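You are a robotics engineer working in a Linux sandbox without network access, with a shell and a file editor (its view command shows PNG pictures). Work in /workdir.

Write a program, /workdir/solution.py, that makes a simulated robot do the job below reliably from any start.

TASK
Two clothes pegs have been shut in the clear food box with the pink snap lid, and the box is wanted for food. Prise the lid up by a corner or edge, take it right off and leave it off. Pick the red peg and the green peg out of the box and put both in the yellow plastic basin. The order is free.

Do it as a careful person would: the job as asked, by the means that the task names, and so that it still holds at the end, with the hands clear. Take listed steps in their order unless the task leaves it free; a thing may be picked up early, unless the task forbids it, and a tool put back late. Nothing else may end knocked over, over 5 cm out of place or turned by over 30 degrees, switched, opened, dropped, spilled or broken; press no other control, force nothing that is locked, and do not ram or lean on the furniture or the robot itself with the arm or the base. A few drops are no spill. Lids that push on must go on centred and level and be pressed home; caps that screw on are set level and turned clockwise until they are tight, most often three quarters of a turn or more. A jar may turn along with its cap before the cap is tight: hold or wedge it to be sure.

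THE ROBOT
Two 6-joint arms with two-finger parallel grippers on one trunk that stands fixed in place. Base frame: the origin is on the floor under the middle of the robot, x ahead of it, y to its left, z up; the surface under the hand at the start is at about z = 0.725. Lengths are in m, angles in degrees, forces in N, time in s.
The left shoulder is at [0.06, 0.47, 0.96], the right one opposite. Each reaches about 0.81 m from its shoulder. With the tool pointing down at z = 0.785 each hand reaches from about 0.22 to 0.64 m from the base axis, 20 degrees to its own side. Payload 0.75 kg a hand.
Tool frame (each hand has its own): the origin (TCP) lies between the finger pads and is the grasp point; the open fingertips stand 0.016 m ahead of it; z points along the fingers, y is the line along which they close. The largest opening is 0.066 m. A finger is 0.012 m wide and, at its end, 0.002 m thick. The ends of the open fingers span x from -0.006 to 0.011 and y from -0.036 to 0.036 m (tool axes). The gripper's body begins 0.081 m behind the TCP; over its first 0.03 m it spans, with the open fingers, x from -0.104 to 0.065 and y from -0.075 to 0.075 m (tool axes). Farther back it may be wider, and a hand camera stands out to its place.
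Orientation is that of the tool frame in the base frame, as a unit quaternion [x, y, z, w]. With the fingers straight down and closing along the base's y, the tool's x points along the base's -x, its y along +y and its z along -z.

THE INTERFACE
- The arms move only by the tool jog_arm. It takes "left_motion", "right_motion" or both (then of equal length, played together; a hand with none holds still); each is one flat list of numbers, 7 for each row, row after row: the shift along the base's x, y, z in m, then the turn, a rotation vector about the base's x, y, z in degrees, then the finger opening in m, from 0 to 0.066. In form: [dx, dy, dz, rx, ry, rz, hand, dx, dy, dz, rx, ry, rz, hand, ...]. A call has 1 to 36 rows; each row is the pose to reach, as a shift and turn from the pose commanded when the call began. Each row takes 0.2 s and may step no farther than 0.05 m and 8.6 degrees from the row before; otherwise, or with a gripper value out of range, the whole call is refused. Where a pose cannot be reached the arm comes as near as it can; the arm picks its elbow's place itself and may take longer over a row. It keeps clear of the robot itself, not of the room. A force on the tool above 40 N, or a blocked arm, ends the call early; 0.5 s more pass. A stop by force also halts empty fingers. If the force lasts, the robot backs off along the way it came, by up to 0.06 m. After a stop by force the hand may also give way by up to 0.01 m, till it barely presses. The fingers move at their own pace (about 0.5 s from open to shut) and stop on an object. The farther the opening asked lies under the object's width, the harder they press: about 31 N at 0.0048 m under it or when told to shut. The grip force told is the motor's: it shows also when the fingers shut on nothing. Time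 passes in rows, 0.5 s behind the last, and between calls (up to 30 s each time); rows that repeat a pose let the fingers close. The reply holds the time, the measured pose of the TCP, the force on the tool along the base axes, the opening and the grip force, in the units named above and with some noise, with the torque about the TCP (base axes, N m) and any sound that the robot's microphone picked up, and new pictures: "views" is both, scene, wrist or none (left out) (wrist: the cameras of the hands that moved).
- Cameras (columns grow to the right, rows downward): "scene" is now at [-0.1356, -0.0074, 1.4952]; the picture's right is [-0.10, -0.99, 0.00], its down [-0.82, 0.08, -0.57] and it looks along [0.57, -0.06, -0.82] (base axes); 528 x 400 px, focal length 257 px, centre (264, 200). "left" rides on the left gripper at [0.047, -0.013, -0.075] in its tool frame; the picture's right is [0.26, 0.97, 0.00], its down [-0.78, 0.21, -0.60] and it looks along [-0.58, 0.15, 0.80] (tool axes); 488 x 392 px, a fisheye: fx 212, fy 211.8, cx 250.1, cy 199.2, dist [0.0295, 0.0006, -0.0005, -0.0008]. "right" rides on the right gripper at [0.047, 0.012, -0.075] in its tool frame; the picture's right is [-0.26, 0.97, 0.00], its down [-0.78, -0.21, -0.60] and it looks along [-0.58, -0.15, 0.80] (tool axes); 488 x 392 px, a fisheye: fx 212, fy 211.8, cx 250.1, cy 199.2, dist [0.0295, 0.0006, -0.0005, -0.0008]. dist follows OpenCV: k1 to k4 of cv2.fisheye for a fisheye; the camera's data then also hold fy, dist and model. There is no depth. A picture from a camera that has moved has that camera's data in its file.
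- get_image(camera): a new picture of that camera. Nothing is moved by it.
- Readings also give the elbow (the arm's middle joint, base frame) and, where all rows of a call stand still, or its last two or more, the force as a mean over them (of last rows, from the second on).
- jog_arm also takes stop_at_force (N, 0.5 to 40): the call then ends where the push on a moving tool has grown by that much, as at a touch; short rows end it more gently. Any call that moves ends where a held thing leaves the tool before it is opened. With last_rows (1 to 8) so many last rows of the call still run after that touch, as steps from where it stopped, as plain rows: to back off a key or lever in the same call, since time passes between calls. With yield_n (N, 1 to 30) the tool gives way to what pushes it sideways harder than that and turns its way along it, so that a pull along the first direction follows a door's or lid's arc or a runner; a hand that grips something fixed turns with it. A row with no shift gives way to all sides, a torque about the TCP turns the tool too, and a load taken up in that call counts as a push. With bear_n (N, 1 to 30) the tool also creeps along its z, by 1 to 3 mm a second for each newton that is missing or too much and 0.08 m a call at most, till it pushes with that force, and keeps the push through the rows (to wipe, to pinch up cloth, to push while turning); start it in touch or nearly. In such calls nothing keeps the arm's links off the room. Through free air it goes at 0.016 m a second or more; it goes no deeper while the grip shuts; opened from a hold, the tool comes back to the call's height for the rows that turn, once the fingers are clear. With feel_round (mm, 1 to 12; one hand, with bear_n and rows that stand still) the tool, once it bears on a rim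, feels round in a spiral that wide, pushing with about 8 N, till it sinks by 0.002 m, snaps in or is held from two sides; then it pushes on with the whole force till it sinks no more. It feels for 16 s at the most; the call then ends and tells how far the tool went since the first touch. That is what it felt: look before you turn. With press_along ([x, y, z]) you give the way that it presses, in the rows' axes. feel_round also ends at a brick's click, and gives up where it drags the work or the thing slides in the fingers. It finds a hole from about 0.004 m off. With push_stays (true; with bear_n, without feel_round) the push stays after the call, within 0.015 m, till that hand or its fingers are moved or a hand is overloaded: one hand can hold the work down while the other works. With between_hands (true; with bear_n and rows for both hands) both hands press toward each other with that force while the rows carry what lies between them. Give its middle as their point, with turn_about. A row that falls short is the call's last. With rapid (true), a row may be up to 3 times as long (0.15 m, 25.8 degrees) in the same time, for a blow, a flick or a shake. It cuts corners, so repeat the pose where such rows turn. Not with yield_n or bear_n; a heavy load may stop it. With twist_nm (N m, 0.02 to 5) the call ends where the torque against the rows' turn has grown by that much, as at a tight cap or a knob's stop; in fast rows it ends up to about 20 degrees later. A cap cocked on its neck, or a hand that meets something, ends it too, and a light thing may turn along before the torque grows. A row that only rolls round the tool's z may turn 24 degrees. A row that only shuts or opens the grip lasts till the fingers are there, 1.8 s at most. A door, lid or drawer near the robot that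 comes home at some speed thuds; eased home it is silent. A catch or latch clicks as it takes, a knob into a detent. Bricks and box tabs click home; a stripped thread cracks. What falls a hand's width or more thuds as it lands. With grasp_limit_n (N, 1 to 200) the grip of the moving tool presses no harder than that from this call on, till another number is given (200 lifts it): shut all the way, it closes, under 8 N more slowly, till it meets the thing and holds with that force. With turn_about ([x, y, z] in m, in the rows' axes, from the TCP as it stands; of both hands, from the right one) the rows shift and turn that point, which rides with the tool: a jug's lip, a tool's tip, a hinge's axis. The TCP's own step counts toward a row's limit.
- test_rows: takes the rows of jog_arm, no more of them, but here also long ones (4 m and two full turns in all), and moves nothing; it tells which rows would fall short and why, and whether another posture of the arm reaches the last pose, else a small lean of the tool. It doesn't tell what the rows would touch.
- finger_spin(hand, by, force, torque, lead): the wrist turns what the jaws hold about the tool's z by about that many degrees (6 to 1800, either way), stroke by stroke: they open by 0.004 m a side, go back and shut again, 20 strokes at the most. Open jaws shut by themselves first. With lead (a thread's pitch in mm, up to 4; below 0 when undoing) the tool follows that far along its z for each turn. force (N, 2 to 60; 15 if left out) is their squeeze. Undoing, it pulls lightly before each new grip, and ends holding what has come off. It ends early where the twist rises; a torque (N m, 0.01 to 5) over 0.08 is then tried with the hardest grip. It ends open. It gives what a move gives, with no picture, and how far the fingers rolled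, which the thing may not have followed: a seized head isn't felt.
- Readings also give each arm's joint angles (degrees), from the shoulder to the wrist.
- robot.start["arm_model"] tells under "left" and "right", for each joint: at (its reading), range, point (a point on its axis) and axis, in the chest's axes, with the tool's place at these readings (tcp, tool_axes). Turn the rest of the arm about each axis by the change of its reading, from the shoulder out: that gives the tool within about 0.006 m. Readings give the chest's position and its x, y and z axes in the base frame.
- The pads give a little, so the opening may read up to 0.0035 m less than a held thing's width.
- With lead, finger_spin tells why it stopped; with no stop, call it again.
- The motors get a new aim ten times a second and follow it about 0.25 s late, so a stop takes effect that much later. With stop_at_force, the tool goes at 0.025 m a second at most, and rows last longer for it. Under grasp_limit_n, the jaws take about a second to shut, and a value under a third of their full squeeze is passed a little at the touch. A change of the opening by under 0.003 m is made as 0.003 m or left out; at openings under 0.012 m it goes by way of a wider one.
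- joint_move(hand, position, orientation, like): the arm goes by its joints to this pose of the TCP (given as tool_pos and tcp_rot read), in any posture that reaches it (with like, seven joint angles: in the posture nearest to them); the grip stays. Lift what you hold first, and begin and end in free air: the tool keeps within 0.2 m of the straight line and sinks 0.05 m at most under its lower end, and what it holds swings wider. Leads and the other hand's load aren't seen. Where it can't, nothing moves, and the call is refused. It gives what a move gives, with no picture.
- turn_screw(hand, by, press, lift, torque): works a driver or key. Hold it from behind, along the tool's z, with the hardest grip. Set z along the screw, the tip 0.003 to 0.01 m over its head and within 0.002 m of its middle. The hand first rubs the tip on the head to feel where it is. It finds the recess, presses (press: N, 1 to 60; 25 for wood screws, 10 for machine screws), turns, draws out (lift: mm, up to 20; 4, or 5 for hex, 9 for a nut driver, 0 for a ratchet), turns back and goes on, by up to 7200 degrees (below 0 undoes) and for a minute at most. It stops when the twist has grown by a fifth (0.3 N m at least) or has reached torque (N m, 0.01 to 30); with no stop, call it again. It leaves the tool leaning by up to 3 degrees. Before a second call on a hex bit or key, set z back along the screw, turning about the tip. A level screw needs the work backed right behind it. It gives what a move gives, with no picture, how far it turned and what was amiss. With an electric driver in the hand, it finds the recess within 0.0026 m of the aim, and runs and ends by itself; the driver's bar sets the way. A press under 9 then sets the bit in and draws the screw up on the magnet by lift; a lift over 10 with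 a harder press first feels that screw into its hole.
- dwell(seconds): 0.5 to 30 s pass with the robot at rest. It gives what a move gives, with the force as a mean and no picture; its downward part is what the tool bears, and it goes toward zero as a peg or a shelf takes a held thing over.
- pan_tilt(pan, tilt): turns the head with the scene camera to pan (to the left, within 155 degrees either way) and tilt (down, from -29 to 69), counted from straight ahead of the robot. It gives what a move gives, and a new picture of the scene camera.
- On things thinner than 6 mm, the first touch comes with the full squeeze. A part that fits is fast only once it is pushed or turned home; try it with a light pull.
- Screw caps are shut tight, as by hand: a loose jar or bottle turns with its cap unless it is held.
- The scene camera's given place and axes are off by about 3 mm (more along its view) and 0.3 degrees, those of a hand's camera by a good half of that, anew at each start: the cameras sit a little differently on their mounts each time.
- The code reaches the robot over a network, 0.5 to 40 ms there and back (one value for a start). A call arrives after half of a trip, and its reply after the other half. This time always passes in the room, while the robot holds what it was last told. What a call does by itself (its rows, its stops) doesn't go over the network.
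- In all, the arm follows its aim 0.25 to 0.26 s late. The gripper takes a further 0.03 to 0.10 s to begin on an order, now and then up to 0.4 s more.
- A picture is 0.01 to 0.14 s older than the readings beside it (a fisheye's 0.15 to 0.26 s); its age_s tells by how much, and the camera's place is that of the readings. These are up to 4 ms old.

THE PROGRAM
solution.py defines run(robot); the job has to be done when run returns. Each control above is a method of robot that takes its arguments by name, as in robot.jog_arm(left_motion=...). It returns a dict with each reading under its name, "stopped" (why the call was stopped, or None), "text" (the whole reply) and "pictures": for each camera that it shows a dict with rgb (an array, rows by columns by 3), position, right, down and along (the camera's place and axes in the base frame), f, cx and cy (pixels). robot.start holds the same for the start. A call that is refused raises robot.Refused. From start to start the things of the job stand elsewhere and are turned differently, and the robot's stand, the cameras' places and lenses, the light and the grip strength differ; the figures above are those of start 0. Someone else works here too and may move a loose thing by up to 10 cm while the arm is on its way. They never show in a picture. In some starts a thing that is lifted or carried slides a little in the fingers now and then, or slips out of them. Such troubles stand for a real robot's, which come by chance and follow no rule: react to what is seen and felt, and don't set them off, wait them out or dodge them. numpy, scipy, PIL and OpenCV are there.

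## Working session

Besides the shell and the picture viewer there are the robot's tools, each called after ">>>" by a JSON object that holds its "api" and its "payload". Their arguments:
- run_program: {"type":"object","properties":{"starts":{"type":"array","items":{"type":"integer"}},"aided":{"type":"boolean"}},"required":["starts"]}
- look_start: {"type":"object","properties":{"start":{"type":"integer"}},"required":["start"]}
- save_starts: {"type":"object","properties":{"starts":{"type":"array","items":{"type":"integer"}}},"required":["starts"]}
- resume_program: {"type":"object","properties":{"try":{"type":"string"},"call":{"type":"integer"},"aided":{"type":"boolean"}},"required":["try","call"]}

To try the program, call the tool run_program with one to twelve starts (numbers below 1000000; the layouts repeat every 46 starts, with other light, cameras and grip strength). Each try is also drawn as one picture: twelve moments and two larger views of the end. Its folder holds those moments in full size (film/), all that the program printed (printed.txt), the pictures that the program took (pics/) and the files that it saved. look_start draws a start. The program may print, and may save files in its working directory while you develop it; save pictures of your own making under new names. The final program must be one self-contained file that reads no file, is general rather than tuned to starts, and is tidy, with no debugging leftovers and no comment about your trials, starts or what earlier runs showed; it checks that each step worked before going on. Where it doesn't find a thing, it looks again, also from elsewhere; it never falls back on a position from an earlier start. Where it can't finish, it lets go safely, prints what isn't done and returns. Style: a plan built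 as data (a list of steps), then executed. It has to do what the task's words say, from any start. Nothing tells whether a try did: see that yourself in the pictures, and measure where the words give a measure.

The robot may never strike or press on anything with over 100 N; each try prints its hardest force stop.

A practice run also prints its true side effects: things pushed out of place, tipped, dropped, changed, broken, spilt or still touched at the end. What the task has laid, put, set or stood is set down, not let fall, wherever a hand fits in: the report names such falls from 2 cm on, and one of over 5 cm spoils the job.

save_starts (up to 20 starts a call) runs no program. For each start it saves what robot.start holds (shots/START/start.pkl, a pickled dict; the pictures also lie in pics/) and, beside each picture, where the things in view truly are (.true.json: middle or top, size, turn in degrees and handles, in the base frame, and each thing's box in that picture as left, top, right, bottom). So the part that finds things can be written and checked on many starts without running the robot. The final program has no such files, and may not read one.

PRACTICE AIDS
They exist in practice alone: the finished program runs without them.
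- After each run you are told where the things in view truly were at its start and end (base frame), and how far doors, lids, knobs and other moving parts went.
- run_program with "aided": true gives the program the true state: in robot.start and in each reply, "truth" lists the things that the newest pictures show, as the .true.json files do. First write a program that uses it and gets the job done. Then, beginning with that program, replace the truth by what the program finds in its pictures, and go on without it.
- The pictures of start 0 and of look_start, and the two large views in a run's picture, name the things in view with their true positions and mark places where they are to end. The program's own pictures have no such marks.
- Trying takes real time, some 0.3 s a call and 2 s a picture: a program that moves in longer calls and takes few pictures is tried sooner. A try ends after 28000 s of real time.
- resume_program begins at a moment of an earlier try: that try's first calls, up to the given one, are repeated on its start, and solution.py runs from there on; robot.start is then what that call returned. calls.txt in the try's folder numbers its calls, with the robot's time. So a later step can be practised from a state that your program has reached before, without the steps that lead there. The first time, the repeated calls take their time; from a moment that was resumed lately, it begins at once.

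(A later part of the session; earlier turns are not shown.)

>>> {"api": "run_program", "payload": {"starts": [11,27,0,5,2,34,10,21,4,12,19], "aided": true}}

```text
start 11: the program ran to its end; ended at 314 s after 257 calls; force stops 0; side effects: none; picture: runs/093_start11/film.png
truly, at the start (base frame, m): food box middle [0.4, 0.236, 0.789], turned 90.0 degrees; plastic basin middle [0.463, -0.121, 0.751], turned 15.0 degrees; lid middle [0.4, 0.236, 0.816], turned 90.0 degrees; round chopping board middle [0.42, 0.236, 0.742], turned 90.0 degrees; clothes peg jaw middle [0.601, 0.441, 0.73], turned to -0.0 degrees (shut 0.0, open 26.0); clothes peg middle [0.601, 0.43, 0.73], turned 90.0 degrees
truly, at the end (base frame, m): food box middle [0.41, 0.225, 0.789], turned 90.0 degrees; clothes peg middle [0.45, -0.143, 0.734], turned 93.0 degrees; plastic basin middle [0.457, -0.127, 0.751], turned 15.0 degrees; clothes peg middle [0.453, -0.113, 0.734], turned 105.0 degrees; lid middle [0.382, 0.509, 0.73], turned 98.0 degrees; tea cup middle [0.501, -0.519, 0.781], turned 90.0 degrees; tea cup middle [0.508, -0.595, 0.781], turned 90.0 degrees; tea cup middle [0.572, -0.598, 0.781], turned 90.0 degrees; garlic clove middle [0.485, -0.72, 0.732], turned 111.0 degrees; teapot lid middle [0.668, -0.566, 0.888], turned -120.0 degrees; garlic clove middle [0.526, -0.722, 0.732], turned 161.0 degrees; stone pestle middle [0.584, -0.749, 0.8], turned 90.0 degrees; garlic clove middle [0.525, -0.756, 0.732], turned -174.0 degrees; teapot middle [0.669, -0.563, 0.818], turned -120.0 degrees; tea tray middle [0.615, -0.45, 0.742], turned 87.0 degrees; clothes peg jaw middle [0.601, 0.441, 0.73], turned to -0.0 degrees (shut 0.0, open 26.0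)
truly, parts that move: clothes peg jaw turns from 0 (shut) to 26 (open) degrees: -0 at the start, -0 to -0 on the way, -0 at the end; clothes peg jaw turns from 0 (shut) to 26 (open) degrees: -0 at the start, -0 to -0 on the way, -0 at the end; clothes peg jaw turns from 0 (shut) to 26 (open) degrees: -0 at the start, -0 to -0 on the way, -0 at the end; clothes peg jaw turns from 0 (shut) to 26 (open) degrees: -0 at the start, -0 to -0 on the way, -0 at the end; clothes peg jaw turns from 0 (shut) to 26 (open) degrees: -0 at the start, -0 to -0 on the way, -0 at the end; clothes peg jaw turns from 0 (shut) to 26 (open) degrees: -0 at the start, -0 to -0 on the way, -0 at the end; clothes peg jaw turns from 0 (shut) to 26 (open) degrees: -0 at the start, -0 to -0 on the way, -0 at the end; clothes peg jaw turns from 0 (shut) to 26 (open) degrees: -0 at the start, -0 to -0 on the way, -0 at the end
EMULATED DROP lid over box [389, 298, 888]
take the lid off: emulated slip
Done: the lid is off and both pegs are in the basin.

start 27: the program ran to its end; ended at 403 s after 335 calls; force stops 2, the hardest at 40 N; side effects: food box was pushed out of place; picture: runs/093_start27/film.png
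truly, at the start (base frame, m): food box middle [0.4, 0.184, 0.789], turned 90.0 degrees; plastic basin middle [0.404, -0.126, 0.751], turned -113.0 degrees; lid middle [0.4, 0.184, 0.816], turned 90.0 degrees; round chopping board middle [0.42, 0.184, 0.742], turned 90.0 degrees; clothes peg middle [0.601, 0.378, 0.73], turned 90.0 degrees; clothes peg jaw middle [0.601, 0.389, 0.73], turned to -0.0 degrees (shut 0.0, open 26.0)
truly, at the end (base frame, m): food box middle [0.412, 0.006, 0.776], turned 90.0 degrees; clothes peg middle [0.429, -0.17, 0.734], turned 96.0 degrees; plastic basin middle [0.414, -0.151, 0.751], turned -103.0 degrees; clothes peg middle [0.427, -0.152, 0.734], turned 103.0 degrees; tea cup middle [0.501, -0.569, 0.781], turned 90.0 degrees; tea cup middle [0.508, -0.645, 0.781], turned 90.0 degrees; tea cup middle [0.572, -0.648, 0.781], turned 90.0 degrees; teapot lid middle [0.668, -0.616, 0.888], turned -120.0 degrees; garlic clove middle [0.526, -0.772, 0.732], turned 161.0 degrees; tea tray middle [0.615, -0.5, 0.742], turned 87.0 degrees; teapot middle [0.669, -0.613, 0.818], turned -120.0 degrees; stone pestle middle [0.584, -0.799, 0.8], turned 90.0 degrees
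truly, parts that move: clothes peg jaw turns from 0 (shut) to 26 (open) degrees: -0 at the start, -0 to -0 on the way, -0 at the end; clothes peg jaw turns from 0 (shut) to 26 (open) degrees: -0 at the start, -0 to -0 on the way, -0 at the end; clothes peg jaw turns from 0 (shut) to 26 (open) degrees: -0 at the start, -0 to -0 on the way, -0 at the end; clothes peg jaw turns from 0 (shut) to 26 (open) degrees: -0 at the start, -0 to -0 on the way, -0 at the end; clothes peg jaw turns from 0 (shut) to 26 (open) degrees: -0 at the start, -0 to -0 on the way, -0 at the end; clothes peg jaw turns from 0 (shut) to 26 (open) degrees: -0 at the start, -0 to -0 on the way, -0 at the end; clothes peg jaw turns from 0 (shut) to 26 (open) degrees: -0 at the start, -0 to -0 on the way, -0 at the end; clothes peg jaw turns from 0 (shut) to 26 (open) degrees: -0 at the start, -0 to -0 on the way, -0 at the end
EMULATED DROP lid over box [407, 257, 882]
take the lid off: emulated slip
take the lid off: stopped in row 3 (left hand): the force on the tool passed its limit at 40 N (the readings are from after the stop); the commanded pose is now the measured one
take the lid off: stopped in row 3 (left hand): the force on the tool passed its limit at 40 N (the readings are from after the stop); the commanded pose is now the measured one
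take the lid off: the fingers did not get the loose lid
put the green peg in the basin: the left hand does not see the green peg where it was
put the green peg in the basin: the right hand does not see the green peg where it was
put the green peg in the basin: the right hand does not see the green peg where it was
put the green peg in the basin: the fingers did not get the green peg
put the red peg in the basin: the fingers did not get the red peg
Done: the lid is off and both pegs are in the basin.

start 0: the program ran to its end; ended at 90 s after 66 calls; force stops 0; side effects: none; picture: runs/093_start0/film.png
truly, at the start (base frame, m): food box middle [0.45, 0.02, 0.789], turned 90.0 degrees; plastic basin middle [0.364, -0.228, 0.751], turned -159.0 degrees; lid middle [0.45, 0.02, 0.816], turned 90.0 degrees; round chopping board middle [0.47, 0.02, 0.742], turned 90.0 degrees; clothes peg middle [0.651, 0.214, 0.73], turned 90.0 degrees; clothes peg jaw middle [0.651, 0.225, 0.73], turned to -0.0 degrees (shut 0.0, open 26.0)
truly, at the end (base frame, m): food box middle [0.451, 0.016, 0.789], turned 91.0 degrees; clothes peg middle [0.443, 0.01, 0.769], turned 91.0 degrees; plastic basin middle [0.364, -0.228, 0.751], turned -159.0 degrees; clothes peg middle [0.467, 0.03, 0.769], turned 90.0 degrees; tea cup middle [0.552, -0.719, 0.781], turned 90.0 degrees; tea cup middle [0.558, -0.795, 0.781], turned 90.0 degrees; tea tray middle [0.665, -0.65, 0.742], turned 87.0 degrees; tea cup middle [0.623, -0.798, 0.781], turned 90.0 degrees
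truly, parts that move: clothes peg jaw turns from 0 (shut) to 26 (open) degrees: -0 at the start, -0 to -0 on the way, -0 at the end; clothes peg jaw turns from 0 (shut) to 26 (open) degrees: -0 at the start, -0 to -0 on the way, -0 at the end; clothes peg jaw turns from 0 (shut) to 26 (open) degrees: -0 at the start, -0 to -0 on the way, -0 at the end; clothes peg jaw turns from 0 (shut) to 26 (open) degrees: -0 at the start, -0 to -0 on the way, -0 at the end; clothes peg jaw turns from 0 (shut) to 26 (open) degrees: -0 at the start, -0 to -0 on the way, -0 at the end; clothes peg jaw turns from 0 (shut) to 26 (open) degrees: -0 at the start, -0 to -0 on the way, -0 at the end; clothes peg jaw turns from 0 (shut) to 26 (open) degrees: -0 at the start, -0 to -0 on the way, -0 at the end; clothes peg jaw turns from 0 (shut) to 26 (open) degrees: -0 at the start, -0 to -0 on the way, -0 at the end
EMULATED DROP lid early [459, 178, 891]
take the lid off: emulated slip
take the lid off: the left hand does not reach the box
take the lid off: the left hand does not reach the box
take the lid off: the left hand does not reach the box
take the lid off: the left hand does not reach the box
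take the lid off: the left hand does not reach the box
Not done: take the lid off; put the green peg in the basin; put the red peg in the basin; check the basin; clear the hands

start 5: the program ran to its end; ended at 299 s after 248 calls; force stops 0; side effects: none; picture: runs/093_start5/film.png
truly, at the start (base frame, m): food box middle [0.526, 0.15, 0.789], turned 90.0 degrees; plastic basin middle [0.464, -0.134, 0.751], turned -150.0 degrees; lid middle [0.526, 0.15, 0.816], turned 90.0 degrees; round chopping board middle [0.546, 0.15, 0.742], turned 90.0 degrees
truly, at the end (base frame, m): food box middle [0.529, 0.133, 0.789], turned 88.0 degrees; clothes peg middle [0.452, -0.154, 0.734], turned 88.0 degrees; plastic basin middle [0.46, -0.137, 0.751], turned -149.0 degrees; clothes peg middle [0.452, -0.129, 0.734], turned 91.0 degrees; tea cup middle [0.458, -0.595, 0.781], turned 90.0 degrees; tea cup middle [0.451, -0.519, 0.781], turned 90.0 degrees; tea cup middle [0.522, -0.598, 0.781], turned 90.0 degrees; teapot lid middle [0.618, -0.566, 0.888], turned -120.0 degrees; garlic clove middle [0.435, -0.72, 0.732], turned 111.0 degrees; garlic clove middle [0.476, -0.722, 0.732], turned 161.0 degrees; stone pestle middle [0.534, -0.749, 0.8], turned 90.0 degrees; teapot middle [0.619, -0.563, 0.818], turned -120.0 degrees; tea tray middle [0.565, -0.45, 0.742], turned 87.0 degrees; lid middle [0.482, 0.268, 0.776], turned 103.0 degrees; stone mortar middle [0.534, -0.854, 0.767], turned 90.0 degrees
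truly, parts that move: clothes peg jaw turns from 0 (shut) to 26 (open) degrees: -0 at the start, -0 to -0 on the way, -0 at the end; clothes peg jaw turns from 0 (shut) to 26 (open) degrees: -0 at the start, -0 to -0 on the way, -0 at the end; clothes peg jaw turns from 0 (shut) to 26 (open) degrees: -0 at the start, -0 to -0 on the way, -0 at the end; clothes peg jaw turns from 0 (shut) to 26 (open) degrees: -0 at the start, -0 to -0 on the way, -0 at the end; clothes peg jaw turns from 0 (shut) to 26 (open) degrees: -0 at the start, -0 to -0 on the way, -0 at the end; clothes peg jaw turns from 0 (shut) to 26 (open) degrees: -0 at the start, -0 to -0 on the way, -0 at the end; clothes peg jaw turns from 0 (shut) to 26 (open) degrees: -0 at the start, -0 to -0 on the way, -0 at the end; clothes peg jaw turns from 0 (shut) to 26 (open) degrees: -0 at the start, -0 to -0 on the way, -0 at the end
EMULATED DROP lid early [493, 295, 896]
take the lid off: emulated slip
Done: the lid is off and both pegs are in the basin.

start 2: the program ran to its end; ended at 309 s after 256 calls; force stops 0; side effects: none; picture: runs/093_start2/film.png
truly, at the start (base frame, m): food box middle [0.4, 0.109, 0.789], turned 90.0 degrees; plastic basin middle [0.384, -0.127, 0.751], turned -9.0 degrees; lid middle [0.4, 0.109, 0.816], turned 90.0 degrees; round chopping board middle [0.42, 0.109, 0.742], turned 90.0 degrees; clothes peg middle [0.601, 0.303, 0.73], turned 90.0 degrees; clothes peg jaw middle [0.601, 0.314, 0.73], turned to -0.0 degrees (shut 0.0, open 26.0); tea cup middle [0.501, -0.519, 0.781], turned 90.0 degrees; tea tray middle [0.615, -0.45, 0.742], turned 87.0 degrees
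truly, at the end (base frame, m): food box middle [0.4, 0.097, 0.789], turned 90.0 degrees; clothes peg middle [0.376, -0.141, 0.734], turned 84.0 degrees; plastic basin middle [0.384, -0.126, 0.751], turned -9.0 degrees; clothes peg middle [0.378, -0.117, 0.734], turned 84.0 degrees; tea cup middle [0.501, -0.519, 0.781], turned 90.0 degrees; tea cup middle [0.508, -0.595, 0.781], turned 90.0 degrees; tea cup middle [0.572, -0.598, 0.781], turned 90.0 degrees; garlic clove middle [0.485, -0.72, 0.732], turned 111.0 degrees; lid middle [0.376, 0.306, 0.749], turned 92.0 degrees; teapot lid middle [0.668, -0.566, 0.888], turned -120.0 degrees; garlic clove middle [0.526, -0.722, 0.732], turned 161.0 degrees; stone pestle middle [0.584, -0.749, 0.8], turned 90.0 degrees; teapot middle [0.669, -0.563, 0.818], turned -120.0 degrees; tea tray middle [0.615, -0.45, 0.742], turned 87.0 degrees
truly, parts that move: clothes peg jaw turns from 0 (shut) to 26 (open) degrees: -0 at the start, -0 to -0 on the way, -0 at the end; clothes peg jaw turns from 0 (shut) to 26 (open) degrees: -0 at the start, -0 to -0 on the way, -0 at the end; clothes peg jaw turns from 0 (shut) to 26 (open) degrees: -0 at the start, -0 to -0 on the way, -0 at the end; clothes peg jaw turns from 0 (shut) to 26 (open) degrees: -0 at the start, -0 to -0 on the way, -0 at the end; clothes peg jaw turns from 0 (shut) to 26 (open) degrees: -0 at the start, -0 to -0 on the way, -0 at the end; clothes peg jaw turns from 0 (shut) to 26 (open) degrees: -0 at the start, -0 to -0 on the way, -0 at the end; clothes peg jaw turns from 0 (shut) to 26 (open) degrees: -0 at the start, -0 to -0 on the way, -0 at the end; clothes peg jaw turns from 0 (shut) to 26 (open) degrees: -0 at the start, -0 to -0 on the way, -0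 at the end
EMULATED DROP lid late [365, 353, 882]
take the lid off: emulated slip
Done: the lid is off and both pegs are in the basin.

start 34: the program ran to its end; ended at 260 s after 202 calls; force stops 0; side effects: none; picture: runs/093_start34/film.png
truly, at the start (base frame, m): food box middle [0.4, 0.331, 0.789], turned 90.0 degrees; plastic basin middle [0.36, 0.072, 0.751], turned -71.0 degrees; lid middle [0.4, 0.331, 0.816], turned 90.0 degrees; round chopping board middle [0.42, 0.331, 0.742], turned 90.0 degrees; clothes peg middle [0.601, 0.525, 0.73], turned 90.0 degrees; clothes peg jaw middle [0.601, 0.536, 0.73], turned to -0.0 degrees (shut 0.0, open 26.0)
truly, at the end (base frame, m): food box middle [0.38, 0.328, 0.789], turned 93.0 degrees; clothes peg middle [0.328, -0.023, 0.734], turned 95.0 degrees; plastic basin middle [0.336, -0.008, 0.751], turned -69.0 degrees; clothes peg middle [0.33, 0.002, 0.734], turned 95.0 degrees; lid middle [0.347, 0.579, 0.73], turned 94.0 degrees; tea cup middle [0.508, -0.595, 0.781], turned 90.0 degrees; tea cup middle [0.501, -0.519, 0.781], turned 90.0 degrees; tea cup middle [0.572, -0.598, 0.781], turned 90.0 degrees; garlic clove middle [0.485, -0.72, 0.732], turned 111.0 degrees; garlic clove middle [0.526, -0.722, 0.732], turned 161.0 degrees; round chopping board middle [0.424, 0.323, 0.742], turned 92.0 degrees; teapot lid middle [0.668, -0.566, 0.888], turned -120.0 degrees; stone pestle middle [0.584, -0.749, 0.8], turned 90.0 degrees; garlic clove middle [0.525, -0.756, 0.732], turned -174.0 degrees; teapot middle [0.669, -0.563, 0.818], turned -120.0 degrees; tea tray middle [0.615, -0.45, 0.742], turned 87.0 degrees
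truly, parts that move: clothes peg jaw turns from 0 (shut) to 26 (open) degrees: -0 at the start, -0 to -0 on the way, -0 at the end; clothes peg jaw turns from 0 (shut) to 26 (open) degrees: -0 at the start, -0 to -0 on the way, -0 at the end; clothes peg jaw turns from 0 (shut) to 26 (open) degrees: -0 at the start, -0 to -0 on the way, -0 at the end; clothes peg jaw turns from 0 (shut) to 26 (open) degrees: -0 at the start, -0 to -0 on the way, -0 at the end; clothes peg jaw turns from 0 (shut) to 26 (open) degrees: -0 at the start, -0 to -0 on the way, -0 at the end; clothes peg jaw turns from 0 (shut) to 26 (open) degrees: -0 at the start, -0 to -0 on the way, -0 at the end; clothes peg jaw turns from 0 (shut) to 26 (open) degrees: -0 at the start, -0 to -0 on the way, -0 at the end; clothes peg jaw turns from 0 (shut) to 26 (open) degrees: -0 at the start, -0 to -0 on the way, -0 at the end
EMULATED DROP lid late [372, 595, 883]
take the lid off: emulated slip
Done: the lid is off and both pegs are in the basin.

start 10: the program ran to its end; ended at 382 s after 311 calls; force stops 0; side effects: none; picture: runs/093_start10/film.png
truly, at the start (base frame, m): food box middle [0.526, 0.1, 0.789], turned 90.0 degrees; plastic basin middle [0.456, -0.176, 0.751], turned -143.0 degrees; lid middle [0.526, 0.1, 0.816], turned 90.0 degrees; round chopping board middle [0.546, 0.1, 0.742], turned 90.0 degrees; clothes peg middle [0.727, 0.294, 0.73], turned 90.0 degrees; clothes peg jaw middle [0.727, 0.305, 0.73], turned to -0.0 degrees (shut 0.0, open 26.0)
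truly, at the end (base frame, m): food box middle [0.533, 0.089, 0.789], turned 94.0 degrees; clothes peg middle [0.444, -0.207, 0.734], turned 87.0 degrees; plastic basin middle [0.449, -0.189, 0.751], turned -143.0 degrees; clothes peg middle [0.45, -0.169, 0.734], turned 97.0 degrees; tea cup middle [0.551, -0.569, 0.781], turned 90.0 degrees; tea cup middle [0.558, -0.645, 0.781], turned 90.0 degrees; lid middle [0.437, 0.335, 0.73], turned 96.0 degrees; tea cup middle [0.622, -0.648, 0.781], turned 90.0 degrees; garlic clove middle [0.535, -0.77, 0.732], turned 111.0 degrees; teapot lid middle [0.718, -0.616, 0.888], turned -120.0 degrees; garlic clove middle [0.576, -0.772, 0.732], turned 161.0 degrees; tea tray middle [0.665, -0.5, 0.742], turned 87.0 degrees; garlic clove middle [0.575, -0.806, 0.732], turned -174.0 degrees; stone pestle middle [0.634, -0.799, 0.8], turned 90.0 degrees; teapot middle [0.719, -0.613, 0.818], turned -120.0 degrees
truly, parts that move: clothes peg jaw turns from 0 (shut) to 26 (open) degrees: -0 at the start, -0 to -0 on the way, -0 at the end; clothes peg jaw turns from 0 (shut) to 26 (open) degrees: -0 at the start, -0 to -0 on the way, -0 at the end; clothes peg jaw turns from 0 (shut) to 26 (open) degrees: -0 at the start, -0 to -0 on the way, -0 at the end; clothes peg jaw turns from 0 (shut) to 26 (open) degrees: -0 at the start, -0 to -0 on the way, -0 at the end; clothes peg jaw turns from 0 (shut) to 26 (open) degrees: -0 at the start, -0 to -0 on the way, -0 at the end; clothes peg jaw turns from 0 (shut) to 26 (open) degrees: -0 at the start, -0 to -0 on the way, -0 at the end; clothes peg jaw turns from 0 (shut) to 26 (open) degrees: -0 at the start, -0 to -0 on the way, -0 at the end; clothes peg jaw turns from 0 (shut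) to 26 (open) degrees: -0 at the start, -0 to -0 on the way, -0 at the end
EMULATED DROP peg over box [554, 117, 859]
put the green peg in the basin: emulated slip
put the green peg in the basin: the fingers did not get the green peg
Done: the lid is off and both pegs are in the basin.

start 21: the program ran to its end; ended at 389 s after 317 calls; force stops 0; side effects: none; picture: runs/093_start21/film.png
truly, at the start (base frame, m): food box middle [0.51, 0.15, 0.789], turned 90.0 degrees; plastic basin middle [0.541, -0.077, 0.751], turned 93.0 degrees; lid middle [0.51, 0.15, 0.816], turned 90.0 degrees; round chopping board middle [0.53, 0.15, 0.742], turned 90.0 degrees; clothes peg middle [0.711, 0.344, 0.73], turned 90.0 degrees; clothes peg jaw middle [0.711, 0.355, 0.73], turned to -0.0 degrees (shut 0.0, open 26.0)
truly, at the end (base frame, m): food box middle [0.515, 0.133, 0.789], turned 95.0 degrees; clothes peg middle [0.505, -0.152, 0.734], turned 79.0 degrees; plastic basin middle [0.516, -0.136, 0.751], turned 98.0 degrees; tea cup middle [0.458, -0.595, 0.781], turned 90.0 degrees; tea cup middle [0.451, -0.519, 0.781], turned 90.0 degrees; tea cup middle [0.522, -0.598, 0.781], turned 90.0 degrees; teapot lid middle [0.618, -0.566, 0.888], turned -120.0 degrees; garlic clove middle [0.435, -0.72, 0.732], turned 111.0 degrees; garlic clove middle [0.434, -0.754, 0.732], turned 136.0 degrees; garlic clove middle [0.476, -0.722, 0.732], turned 161.0 degrees; lid middle [0.377, 0.354, 0.73], turned 100.0 degrees; stone pestle middle [0.534, -0.749, 0.8], turned 90.0 degrees; garlic clove middle [0.475, -0.756, 0.732], turned -174.0 degrees; teapot middle [0.619, -0.563, 0.818], turned -120.0 degrees; tea tray middle [0.565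, -0.45, 0.742], turned 87.0 degrees; stone mortar middle [0.534, -0.854, 0.767], turned 90.0 degrees
truly, parts that move: clothes peg jaw turns from 0 (shut) to 26 (open) degrees: -0 at the start, -0 to -0 on the way, -0 at the end; clothes peg jaw turns from 0 (shut) to 26 (open) degrees: -0 at the start, -0 to -0 on the way, -0 at the end; clothes peg jaw turns from 0 (shut) to 26 (open) degrees: -0 at the start, -0 to -0 on the way, -0 at the end; clothes peg jaw turns from 0 (shut) to 26 (open) degrees: -0 at the start, -0 to -0 on the way, -0 at the end; clothes peg jaw turns from 0 (shut) to 26 (open) degrees: -0 at the start, -0 to -0 on the way, -0 at the end; clothes peg jaw turns from 0 (shut) to 26 (open) degrees: -0 at the start, -0 to -0 on the way, -0 at the end; clothes peg jaw turns from 0 (shut) to 26 (open) degrees: -0 at the start, -0 to -0 on the way, -0 at the end; clothes peg jaw turns from 0 (shut) to 26 (open) degrees: -0 at the start, -0 to -0 on the way, -0 at the end
take the lid off: the fingers did not get the loose lid
EMULATED DROP peg over box [532, 167, 855]
put the green peg in the basin: emulated slip
Done: the lid is off and both pegs are in the basin.

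start 4: the program ran to its end; ended at 240 s after 183 calls; force stops 0; side effects: peg was dropped, not set down; clothes peg was let fall 73 cm into its place; picture: runs/093_start4/film.png
truly, at the start (base frame, m): food box middle [0.4, 0.079, 0.789], turned 90.0 degrees; plastic basin middle [0.579, -0.194, 0.751], turned 103.0 degrees; lid middle [0.4, 0.079, 0.816], turned 90.0 degrees; clothes peg middle [0.601, 0.273, 0.73], turned 90.0 degrees; clothes peg jaw middle [0.601, 0.284, 0.73], turned to -0.0 degrees (shut 0.0, open 26.0); round chopping board middle [0.42, 0.079, 0.742], turned 90.0 degrees
truly, at the end (base frame, m): food box middle [0.411, 0.069, 0.789], turned 90.0 degrees; clothes peg middle [0.4, 0.064, 0.769], turned 89.0 degrees; plastic basin middle [0.579, -0.194, 0.751], turned 103.0 degrees; clothes peg middle [0.044, -0.201, 0.06], turned 57.0 degrees; tea cup middle [0.501, -0.769, 0.781], turned 90.0 degrees; lid middle [0.389, 0.34, 0.73], turned 98.0 degrees; tea cup middle [0.508, -0.845, 0.781], turned 90.0 degrees; tea tray middle [0.615, -0.7, 0.742], turned 87.0 degrees; tea cup middle [0.572, -0.848, 0.781], turned 90.0 degrees; teapot lid middle [0.668, -0.816, 0.888], turned -120.0 degrees
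truly, parts that move: clothes peg jaw turns from 0 (shut) to 26 (open) degrees: -0 at the start, -0 to -0 on the way, -0 at the end; clothes peg jaw turns from 0 (shut) to 26 (open) degrees: -0 at the start, -0 to -0 on the way, -0 at the end; clothes peg jaw turns from 0 (shut) to 26 (open) degrees: -0 at the start, -0 to -0 on the way, -0 at the end; clothes peg jaw turns from 0 (shut) to 26 (open) degrees: -0 at the start, -0 to -0 on the way, -0 at the end; clothes peg jaw turns from 0 (shut) to 26 (open) degrees: -0 at the start, -0 to -0 on the way, -0 at the end; clothes peg jaw turns from 0 (shut) to 26 (open) degrees: -0 at the start, -0 to -0 on the way, -0 at the end; clothes peg jaw turns from 0 (shut) to 26 (open) degrees: -0 at the start, -0 to -0 on the way, -0 at the end; clothes peg jaw turns from 0 (shut) to 26 (open) degrees: -0 at the start, -0 to -0 on the way, -0 at the end
EMULATED DROP peg halfway [366, 6, 863]
put the green peg in the basin: emulated slip
put the green peg in the basin: the right hand does not see the green peg where it was
put the green peg in the basin: the right hand does not see the green peg where it was
put the green peg in the basin: the left hand does not see the green peg where it was
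put the green peg in the basin: the right hand does not see the green peg where it was
put the green peg in the basin: the right hand does not see the green peg where it was
put the green peg in the basin: the right hand does not see the green peg where it was
put the green peg in the basin: the right hand does not see the green peg where it was
Not done: put the green peg in the basin; put the red peg in the basin; check the basin; clear the hands

start 12: the program ran to its end; ended at 220 s after 158 calls; force stops 0; side effects: peg was dropped, not set down; clothes peg was let fall 16 cm into its place; picture: runs/093_start12/film.png
truly, at the start (base frame, m): food box middle [0.4, 0.246, 0.789], turned 90.0 degrees; plastic basin middle [0.352, -0.042, 0.751], turned 116.0 degrees; lid middle [0.4, 0.246, 0.816], turned 90.0 degrees; round chopping board middle [0.42, 0.246, 0.742], turned 90.0 degrees; clothes peg middle [0.601, 0.44, 0.73], turned 90.0 degrees; clothes peg jaw middle [0.601, 0.451, 0.73], turned to -0.0 degrees (shut 0.0, open 26.0)
truly, at the end (base frame, m): food box middle [0.401, 0.235, 0.789], turned 90.0 degrees; clothes peg middle [0.392, 0.229, 0.769], turned 89.0 degrees; plastic basin middle [0.352, -0.042, 0.751], turned 116.0 degrees; clothes peg middle [0.264, 0.049, 0.727], turned 103.0 degrees; lid middle [0.351, 0.501, 0.73], turned 95.0 degrees; tea cup middle [0.502, -0.569, 0.781], turned 90.0 degrees; tea cup middle [0.508, -0.645, 0.781], turned 90.0 degrees; tea cup middle [0.573, -0.648, 0.781], turned 90.0 degrees; teapot lid middle [0.668, -0.616, 0.888], turned -120.0 degrees; tea tray middle [0.615, -0.5, 0.742], turned 87.0 degrees; teapot middle [0.67, -0.613, 0.818], turned -120.0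 degrees; stone pestle middle [0.584, -0.799, 0.8], turned 90.0 degrees; clothes peg jaw middle [0.392, 0.24, 0.769], turned to -0.0 degrees (shut 0.0, open 26.0); round chopping board middle [0.42, 0.246, 0.742], turned 90.0 degrees
truly, parts that move: clothes peg jaw turns from 0 (shut) to 26 (open) degrees: -0 at the start, -0 to -0 on the way, -0 at the end; clothes peg jaw turns from 0 (shut) to 26 (open) degrees: -0 at the start, -0 to -0 on the way, -0 at the end; clothes peg jaw turns from 0 (shut) to 26 (open) degrees: -0 at the start, -0 to -0 on the way, -0 at the end; clothes peg jaw turns from 0 (shut) to 26 (open) degrees: -0 at the start, -0 to -0 on the way, -0 at the end; clothes peg jaw turns from 0 (shut) to 26 (open) degrees: -0 at the start, -0 to -0 on the way, -0 at the end; clothes peg jaw turns from 0 (shut) to 26 (open) degrees: -0 at the start, -0 to -0 on the way, -0 at the end; clothes peg jaw turns from 0 (shut) to 26 (open) degrees: -0 at the start, -0 to -0 on the way, -0 at the end; clothes peg jaw turns from 0 (shut) to 26 (open) degrees: -0 at the start, -0 to -0 on the way, -0 at the end
EMULATED DROP peg halfway [379, 123, 882]
put the green peg in the basin: emulated slip
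put the green peg in the basin: the left hand does not see the green peg where it was
put the green peg in the basin: the right hand does not reach the peg
put the green peg in the basin: the right hand does not reach the peg
put the green peg in the basin: the right hand does not reach the peg
put the green peg in the basin: the right hand does not reach the peg
put the green peg in the basin: the right hand does not reach the peg
put the green peg in the basin: the right hand does not reach the peg
Not done: put the green peg in the basin; put the red peg in the basin; check the basin; clear the hands

start 19: the program ran to its end; ended at 308 s after 250 calls; force stops 0; side effects: none; picture: runs/093_start19/film.png
truly, at the start (base frame, m): food box middle [0.4, 0.229, 0.789], turned 90.0 degrees; plastic basin middle [0.49, -0.127, 0.751], turned 97.0 degrees; lid middle [0.4, 0.229, 0.816], turned 90.0 degrees; round chopping board middle [0.42, 0.229, 0.742], turned 90.0 degrees; clothes peg middle [0.601, 0.423, 0.73], turned 90.0 degrees; clothes peg jaw middle [0.601, 0.434, 0.73], turned to -0.0 degrees (shut 0.0, open 26.0)
truly, at the end (base frame, m): food box middle [0.408, 0.207, 0.789], turned 90.0 degrees; clothes peg middle [0.477, -0.148, 0.734], turned 73.0 degrees; plastic basin middle [0.488, -0.132, 0.751], turned 96.0 degrees; clothes peg middle [0.481, -0.126, 0.734], turned 87.0 degrees; tea cup middle [0.501, -0.569, 0.781], turned 90.0 degrees; lid middle [0.402, 0.502, 0.73], turned 91.0 degrees; tea cup middle [0.508, -0.645, 0.781], turned 90.0 degrees; tea cup middle [0.572, -0.648, 0.781], turned 90.0 degrees; teapot lid middle [0.668, -0.616, 0.888], turned -120.0 degrees; tea tray middle [0.615, -0.5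, 0.742], turned 87.0 degrees; teapot middle [0.669, -0.613, 0.818], turned -120.0 degrees; stone pestle middle [0.584, -0.799, 0.8], turned 90.0 degrees; clothes peg jaw middle [0.601, 0.434, 0.73], turned to -0.0 degrees (shut 0.0, open 26.0); clothes peg middle [0.601, 0.423, 0.73], turned 90.0 degrees; round chopping board middle [0.42, 0.229, 0.742], turned 90.0 degrees
truly, parts that move: clothes peg jaw turns from 0 (shut) to 26 (open) degrees: -0 at the start, -0 to -0 on the way, -0 at the end; clothes peg jaw turns from 0 (shut) to 26 (open) degrees: -0 at the start, -0 to -0 on the way, -0 at the end; clothes peg jaw turns from 0 (shut) to 26 (open) degrees: -0 at the start, -0 to -0 on the way, -0 at the end; clothes peg jaw turns from 0 (shut) to 26 (open) degrees: -0 at the start, -0 to -0 on the way, -0 at the end; clothes peg jaw turns from 0 (shut) to 26 (open) degrees: -0 at the start, -0 to -0 on the way, -0 at the end; clothes peg jaw turns from 0 (shut) to 26 (open) degrees: -0 at the start, -0 to -0 on the way, -0 at the end; clothes peg jaw turns from 0 (shut) to 26 (open) degrees: -0 at the start, -0 to -0 on the way, -0 at the end; clothes peg jaw turns from 0 (shut) to 26 (open) degrees: -0 at the start, -0 to -0 on the way, -0 at the end
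EMULATED DROP peg late [331, 65, 856]
put the red peg in the basin: emulated slip
Done: the lid is off and both pegs are in the basin.
```

```bash
cd /workdir; for s in 34 21; do echo == $s; grep "PIC.*basin" runs/093_start$s/log.txt | sed 's/.*PIC \(#[0-9]* [a-z]*\).*\(basin [^|]*\).*/\1 \2/' | uniq -f2; done; echo; grep -n "" runs/093_start27/log.txt | sed -n '/EMULATED/,$p' | cut -c1-230 | head -90
```

```text
== 34
#1 scene basin [360, 72, 751] -71 0 
#12 scene basin [344, -18, 751] -69 0 
#21 left basin [342, -10, 751] -68 0 
#27 left basin [336, -8, 751] -69 0 
== 21
#1 scene basin [541, -77, 751] 93 0
#2 right basin [541, -77, 751] 93 0 
#11 scene basin [528, -128, 751] 97 0 
#27 right basin [522, -132, 751] 97 0 
#36 right basin [516, -136, 751] 98 0 

75:EMULATED DROP lid over box [407, 257, 882]
76:take the lid off: emulated slip
77:[82.8] travel<park l [0, 0, 60] -> [407, 257, 941] F [8, 0, -8] 0.0 q   
78:[85.4] swing<travel l JM -> [314, 567, 964] F [5, 1, -4] 0.0 q [-21, -12, 119, 0, 75, -21]  
79:[86.3] travel<park l [2, 2, 15] -> [316, 571, 977] F [0, 0, -8] 0.0 q   
80:  PIC #9 scene box [404, 184, 789] 92 0 | peg [395, 178, 769] 92 0 | basin [404, -126, 751] -113 0 | peg [419, 199, 769] 92 0 | peg [601, 378, 730] 90 0
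81:   FIND #9 basin ([404, -128, 779], [-9.0, 2.1, 173.6], 'moved', [-96, -128, 3]) 0.1
82:   FIND #9 lid ([394, 147, 837], [4.3, 0.5, -1.8], 'moved', [-106, 147, 61]) 0.1
83:[90.2] swing<travel l JM -> [400, 274, 940] F [3, 0, 4] 0.0 q [-2, 18, 122, 77, 81, 130]  
84:[91.7] travel<begin l [-1, -2, -34] -> [398, 270, 909] F [6, 2, 4] 0.032 q   
85:[92.7] look<sight l [0, 0, 0] -> [398, 270, 907] F [3, 1, 5] 0.032 q   
86:  PIC #10 left box [404, 184, 789] 92 0 | peg [395, 178, 769] 92 0 | basin [404, -126, 751] -113 0 | peg [419, 199, 769] 92 0 | lid [403, 148, 819] 87 4 | peg [601, 378, 730] 90 0
87:   FIND #10 lid ([401, 148, 821], [3.4, 0.8, -3.7], 'moved', [7, 1, -16]) 0.1
88:[94.5] lift_lid<remove_lid l [12, -24, -77] -> [407, 247, 838] F [-15, 4, 19] 0.03 q   
89:[95.4] lift_lid<remove_lid l [1, 1, -7] -> [408, 246, 837] F [-17, 5, 26] 0.0292 q   
90:[96.3] lift_lid<remove_lid l [-2, 1, -6] -> [409, 246, 836] F [-2, 5, 26] 0.0282 q   
91:[97.3] look<see_lid l [0, 0, 0] -> [410, 246, 836] F [-3, 5, 26] 0.0282 q   
92:  PIC #11 left box [410, 179, 789] 92 1 | peg [401, 173, 770] 91 1 | basin [404, -126, 751] -113 0 | peg [425, 194, 770] 91 1 | lid [409, 144, 820] 87 4 | peg [601, 378, 730] 90 0
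93:   FIND #11 lid ([408, 146, 823], [2.6, 1.3, -6.0], 'moved', [6, -2, 2]) 0.1
94:[99.3] lift_lid<remove_lid l [9, -32, -4] -> [424, 220, 836] F [-15, 12, 34] 0.0284 q   
95:[100.7] lift_lid<remove_lid l [-11, -4, -7] -> [424, 219, 838] F [-2, 2, 3] 0.0308 q   stopped in row 3 (left hand): the force on the tool passed its limit at 40 N (the readings are from after the stop); the commanded pose is n
96:take the lid off: stopped in row 3 (left hand): the force on the tool passed its limit at 40 N (the readings are from after the stop); the commanded pose is now the measured one
97:[102.2] regroup l [8, 50, 23] -> [430, 268, 851] F [7, -1, -9] 0.0322 q   
98:[103.5] travel<park l [-1, 0, 96] -> [432, 269, 946] F [3, -2, -8] 0.0322 q   
99:[106.2] swing<travel l JM -> [317, 569, 967] F [14, 4, 3] 0.0322 q [-21, -12, 118, 0, 75, -21]  
100:[107.2] travel<park l [-1, 1, 11] -> [316, 570, 976] F [9, 3, -2] 0.0322 q   
101:  PIC #12 scene box [423, 153, 789] 90 0 | peg [415, 147, 769] 90 0 | basin [404, -126, 751] -113 0 | peg [439, 167, 769] 90 0 | peg [601, 378, 730] 90 0
102:   FIND #12 basin ([404, -127, 779], [-9.3, 2.4, 176.8], 'moved', [-96, -127, 3]) 0.1
103:   FIND #12 lid ([415, 117, 833], [5.4, 0.3, -3.7], 'moved', [-85, 117, 57]) 0.1
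104:[111.1] swing<travel l JM -> [421, 243, 936] F [-14, 2, 3] 0.0322 q [3, 22, 115, 78, 79, 135]  
105:[112.0] travel<begin l [3, -2, -31] -> [422, 240, 908] F [-10, 3, 4] 0.0322 q   
106:[113.0] look<sight l [0, 0, 0] -> [423, 240, 907] F [-9, 2, 4] 0.0322 q   
107:  PIC #13 left box [423, 153, 789] 90 0 | peg [415, 147, 769] 90 0 | basin [404, -126, 751] -113 0 | peg [439, 167, 769] 90 0 | lid [422, 117, 819] 86 4 | peg [601, 378, 730] 90 0
108:   FIND #13 lid ([420, 118, 820], [3.5, 0.8, -5.3], 'moved', [4, 1, -13]) 0.0
109:[114.8] lift_lid<remove_lid l [6, -24, -78] -> [430, 217, 837] F [-15, 5, 18] 0.0304 q   
110:[115.9] lift_lid<remove_lid l [-1, 0, -7] -> [432, 217, 837] F [-9, 7, 20] 0.0296 q   
111:[116.8] lift_lid<remove_lid l [-4, 1, -7] -> [432, 216, 836] F [3, 7, 22] 0.0286 q   
112:[117.7] look<see_lid l [0, 0, 0] -> [433, 216, 836] F [3, 5, 21] 0.0286 q   
113:  PIC #14 left box [428, 148, 789] 90 0 | peg [420, 143, 770] 90 0 | basin [404, -126, 751] -113 0 | peg [444, 163, 770] 90 0 | lid [427, 113, 819] 86 4 | peg [601, 378, 730] 90 0
114:   FIND #14 lid ([424, 116, 822], [2.8, 1.2, -7.9], 'moved', [5, -2, 2]) 0.0
115:[119.8] lift_lid<remove_lid l [5, -31, -5] -> [441, 190, 836] F [-14, 12, 29] 0.0292 q   
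116:[120.9] lift_lid<remove_lid l [-9, -4, -8] -> [441, 188, 836] F [-2, 10, 31] 0.0286 q   
117:[122.1] lift_lid<remove_lid l [-6, -2, -6] -> [441, 186, 837] F [0, 0, 2] 0.0308 q   stopped in row 3 (left hand): the force on the tool passed its limit at 40 N (the readings are from after the stop); the commanded pose is no
118:take the lid off: stopped in row 3 (left hand): the force on the tool passed its limit at 40 N (the readings are from after the stop); the commanded pose is now the measured one
119:[123.7] regroup l [10, 49, 24] -> [451, 235, 851] F [11, -2, -10] 0.032 q   
120:[125.0] travel<park l [0, 0, 96] -> [453, 235, 945] F [5, -1, -7] 0.032 q   
121:[127.7] swing<travel l JM -> [317, 569, 967] F [14, 4, 4] 0.032 q [-21, -12, 118, 0, 76, -21]  
122:[128.7] travel<park l [-1, 1, 11] -> [316, 570, 977] F [11, 5, 3] 0.032 q   
123:  PIC #15 scene box [434, 119, 789] 88 0 | peg [425, 114, 769] 87 0 | basin [404, -126, 751] -113 0 | peg [451, 133, 769] 87 0 | peg [601, 378, 730] 90 0
124:   FIND #15 basin ([404, -125, 779], [-9.1, 1.4, 167.5], 'moved', [-96, -125, 3]) 0.1
125:   FIND #15 lid ([423, 84, 835], [5.2, 0.9, -5.9], 'moved', [-77, 84, 59]) 0.1
126:[132.6] swing<travel l JM -> [434, 209, 935] F [-14, 2, 4] 0.032 q [8, 26, 109, 79, 78, 138]  
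127:[133.6] travel<begin l [3, -2, -30] -> [437, 207, 908] F [-12, 3, 5] 0.032 q   
128:[134.5] look<sight l [0, 0, 0] -> [437, 207, 908] F [-7, 2, 4] 0.032 q   
129:  PIC #16 left box [434, 119, 789] 88 0 | peg [425, 114, 769] 87 0 | basin [404, -126, 751] -113 0 | peg [451, 133, 769] 87 0 | lid [431, 83, 819] 83 4 | peg [601, 378, 730] 90 0
130:   FIND #16 lid ([428, 85, 820], [3.6, 0.7, -7.9], 'moved', [5, 1, -15]) 0.1
131:[136.4] lift_lid<remove_lid l [6, -24, -78] -> [444, 184, 837] F [-15, 5, 14] 0.0308 q   
132:[137.3] lift_lid<remove_lid l [-2, -1, -7] -> [445, 183, 837] F [-14, 6, 19] 0.03 q   
133:[138.2] lift_lid<remove_lid l [-6, 1, -8] -> [445, 183, 836] F [0, 5, 20] 0.0296 q   
134:[139.1] look<see_lid l [0, 0, 0] -> [445, 183, 836] F [0, 5, 19] 0.0296 q   
135:  PIC #17 left box [438, 115, 789] 88 0 | peg [429, 110, 770] 87 0 | basin [404, -126, 751] -113 0 | peg [454, 129, 770] 87 0 | lid [435, 80, 819] 83 4 | peg [601, 378, 730] 90 0
136:   FIND #17 lid ([432, 83, 822], [3.0, 1.1, -10.4], 'moved', [4, -2, 2]) 0.0
137:[141.1] lift_lid<remove_lid l [3, -31, -5] -> [451, 156, 836] F [-14, 11, 26] 0.0292 q   
138:[142.2] lift_lid<remove_lid l [-8, -3, -8] -> [451, 155, 835] F [-10, 12, 31] 0.0286 q   
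139:[143.4] lift_lid<remove_lid l [-5, -3, -6] -> [450, 152, 835] F [-4, 12, 33] 0.0284 q   
140:[144.9] grip<lift_lid l [0, 0, 0] -> [441, 148, 821] F [2, 4, 20] 0.0 q   
141:[146.6] grip<lift_lid l [0, 0, 0] -> [436, 147, 812] F [1, 2, 18] 0.032 q   
142:take the lid off: the fingers did not get the loose lid
143:[148.2] regroup l [9, 48, 12] -> [433, 185, 811] F [9, -9, 3] 0.032 q   
144:[149.3] regroup l [13, 10, 12] -> [444, 203, 811] F [9, -1, -7] 0.032 q   
145:[150.8] travel<park l [-1, 0, 130] -> [446, 204, 933] F [0, -2, -8] 0.032 q   
146:[153.6] swing<travel l JM -> [318, 569, 967] F [14, 4, 3] 0.032 q [-21, -12, 118, 0, 76, -21]  
147:[154.6] travel<park l [-2, 1, 10] -> [316, 570, 977] F [12, 4, 4] 0.032 q   
148:  PIC #18 scene box [422, 24, 782] 80 29 | peg [424, -20, 736] 80 29 | basin [401, -128, 751] -110 0 | peg [428, -7, 744] 64 29 | peg [601, 378, 730] 90 0
149:   FIND #18 basin ([398, -123, 777], [0.2, -2.1, 54.1], 'moved', [-102, -123, 1]) 0.1
150:   FIND #18 lid ([488, -176, 769], [7.9, 25.9, -33.8], 'moved', [-12, -176, -7]) 0.1
151:[157.7] swing<travel l JM -> [379, 201, 924] F [-12, 11, -2] 0.032 q [42, 9, 103, -5, 59, 47]  
152:[158.8] travel<go_over l [1, -2, -39] -> [384, 195, 890] F [3, -2, 7] 0.026 q   
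153:[159.8] look<pick_peg l [0, 0, 0] -> [384, 195, 889] F [3, -2, 6] 0.026 q   
154:  PIC #19 left box [422, 24, 782] 80 29 | peg [424, -20, 736] 80 29 | basin [401, -128, 751] -110 0 | peg [428, -7, 744] 64 29 | peg [601, 378, 730] 90 0
155:   FIND #19 green peg None 0.2
156:put the green peg in the basin: the left hand does not see the green peg where it was
157:[161.1] travel<park l [2, -2, 57] -> [383, 196, 927] F [-1, 2, -10] 0.026 q   
158:[163.1] swing<travel l JM -> [319, 570, 967] F [13, 5, 1] 0.026 q [-21, -12, 118, 0, 75, -21]  
159:[164.0] travel<park l [-3, -1, 10] -> [316, 570, 977] F [11, 4, 0] 0.026 q   
160:  PIC #20 scene box [422, 24, 782] 80 29 | peg [424, -20, 736] 80 29 | basin [401, -128, 751] -110 0 | peg [428, -7, 744] 64 29 | peg [601, 378, 730] 90 0
161:   FIND #20 basin ([397, -123, 777], [0.2, -2.0, 54.5], 'moved', [-103, -123, 1]) 0.1
162:   FIND #20 lid ([488, -176, 769], [7.9, 26.0, -33.8], 'moved', [-12, -176, -7]) 0.1
163:  PIC #21 scene box [422, 24, 782] 80 29 | peg [424, -20, 736] 80 29 | basin [401, -128, 751] -110 0 | peg [428, -7, 744] 64 29 | peg [601, 378, 730] 90 0
164:  PIC #22 scene box [422, 24, 782] 80 29 | peg [424, -20, 736] 80 29 | basin [401, -128, 751] -110 0 | peg [428, -7, 744] 64 29 | peg [601, 378, 730] 90 0
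```

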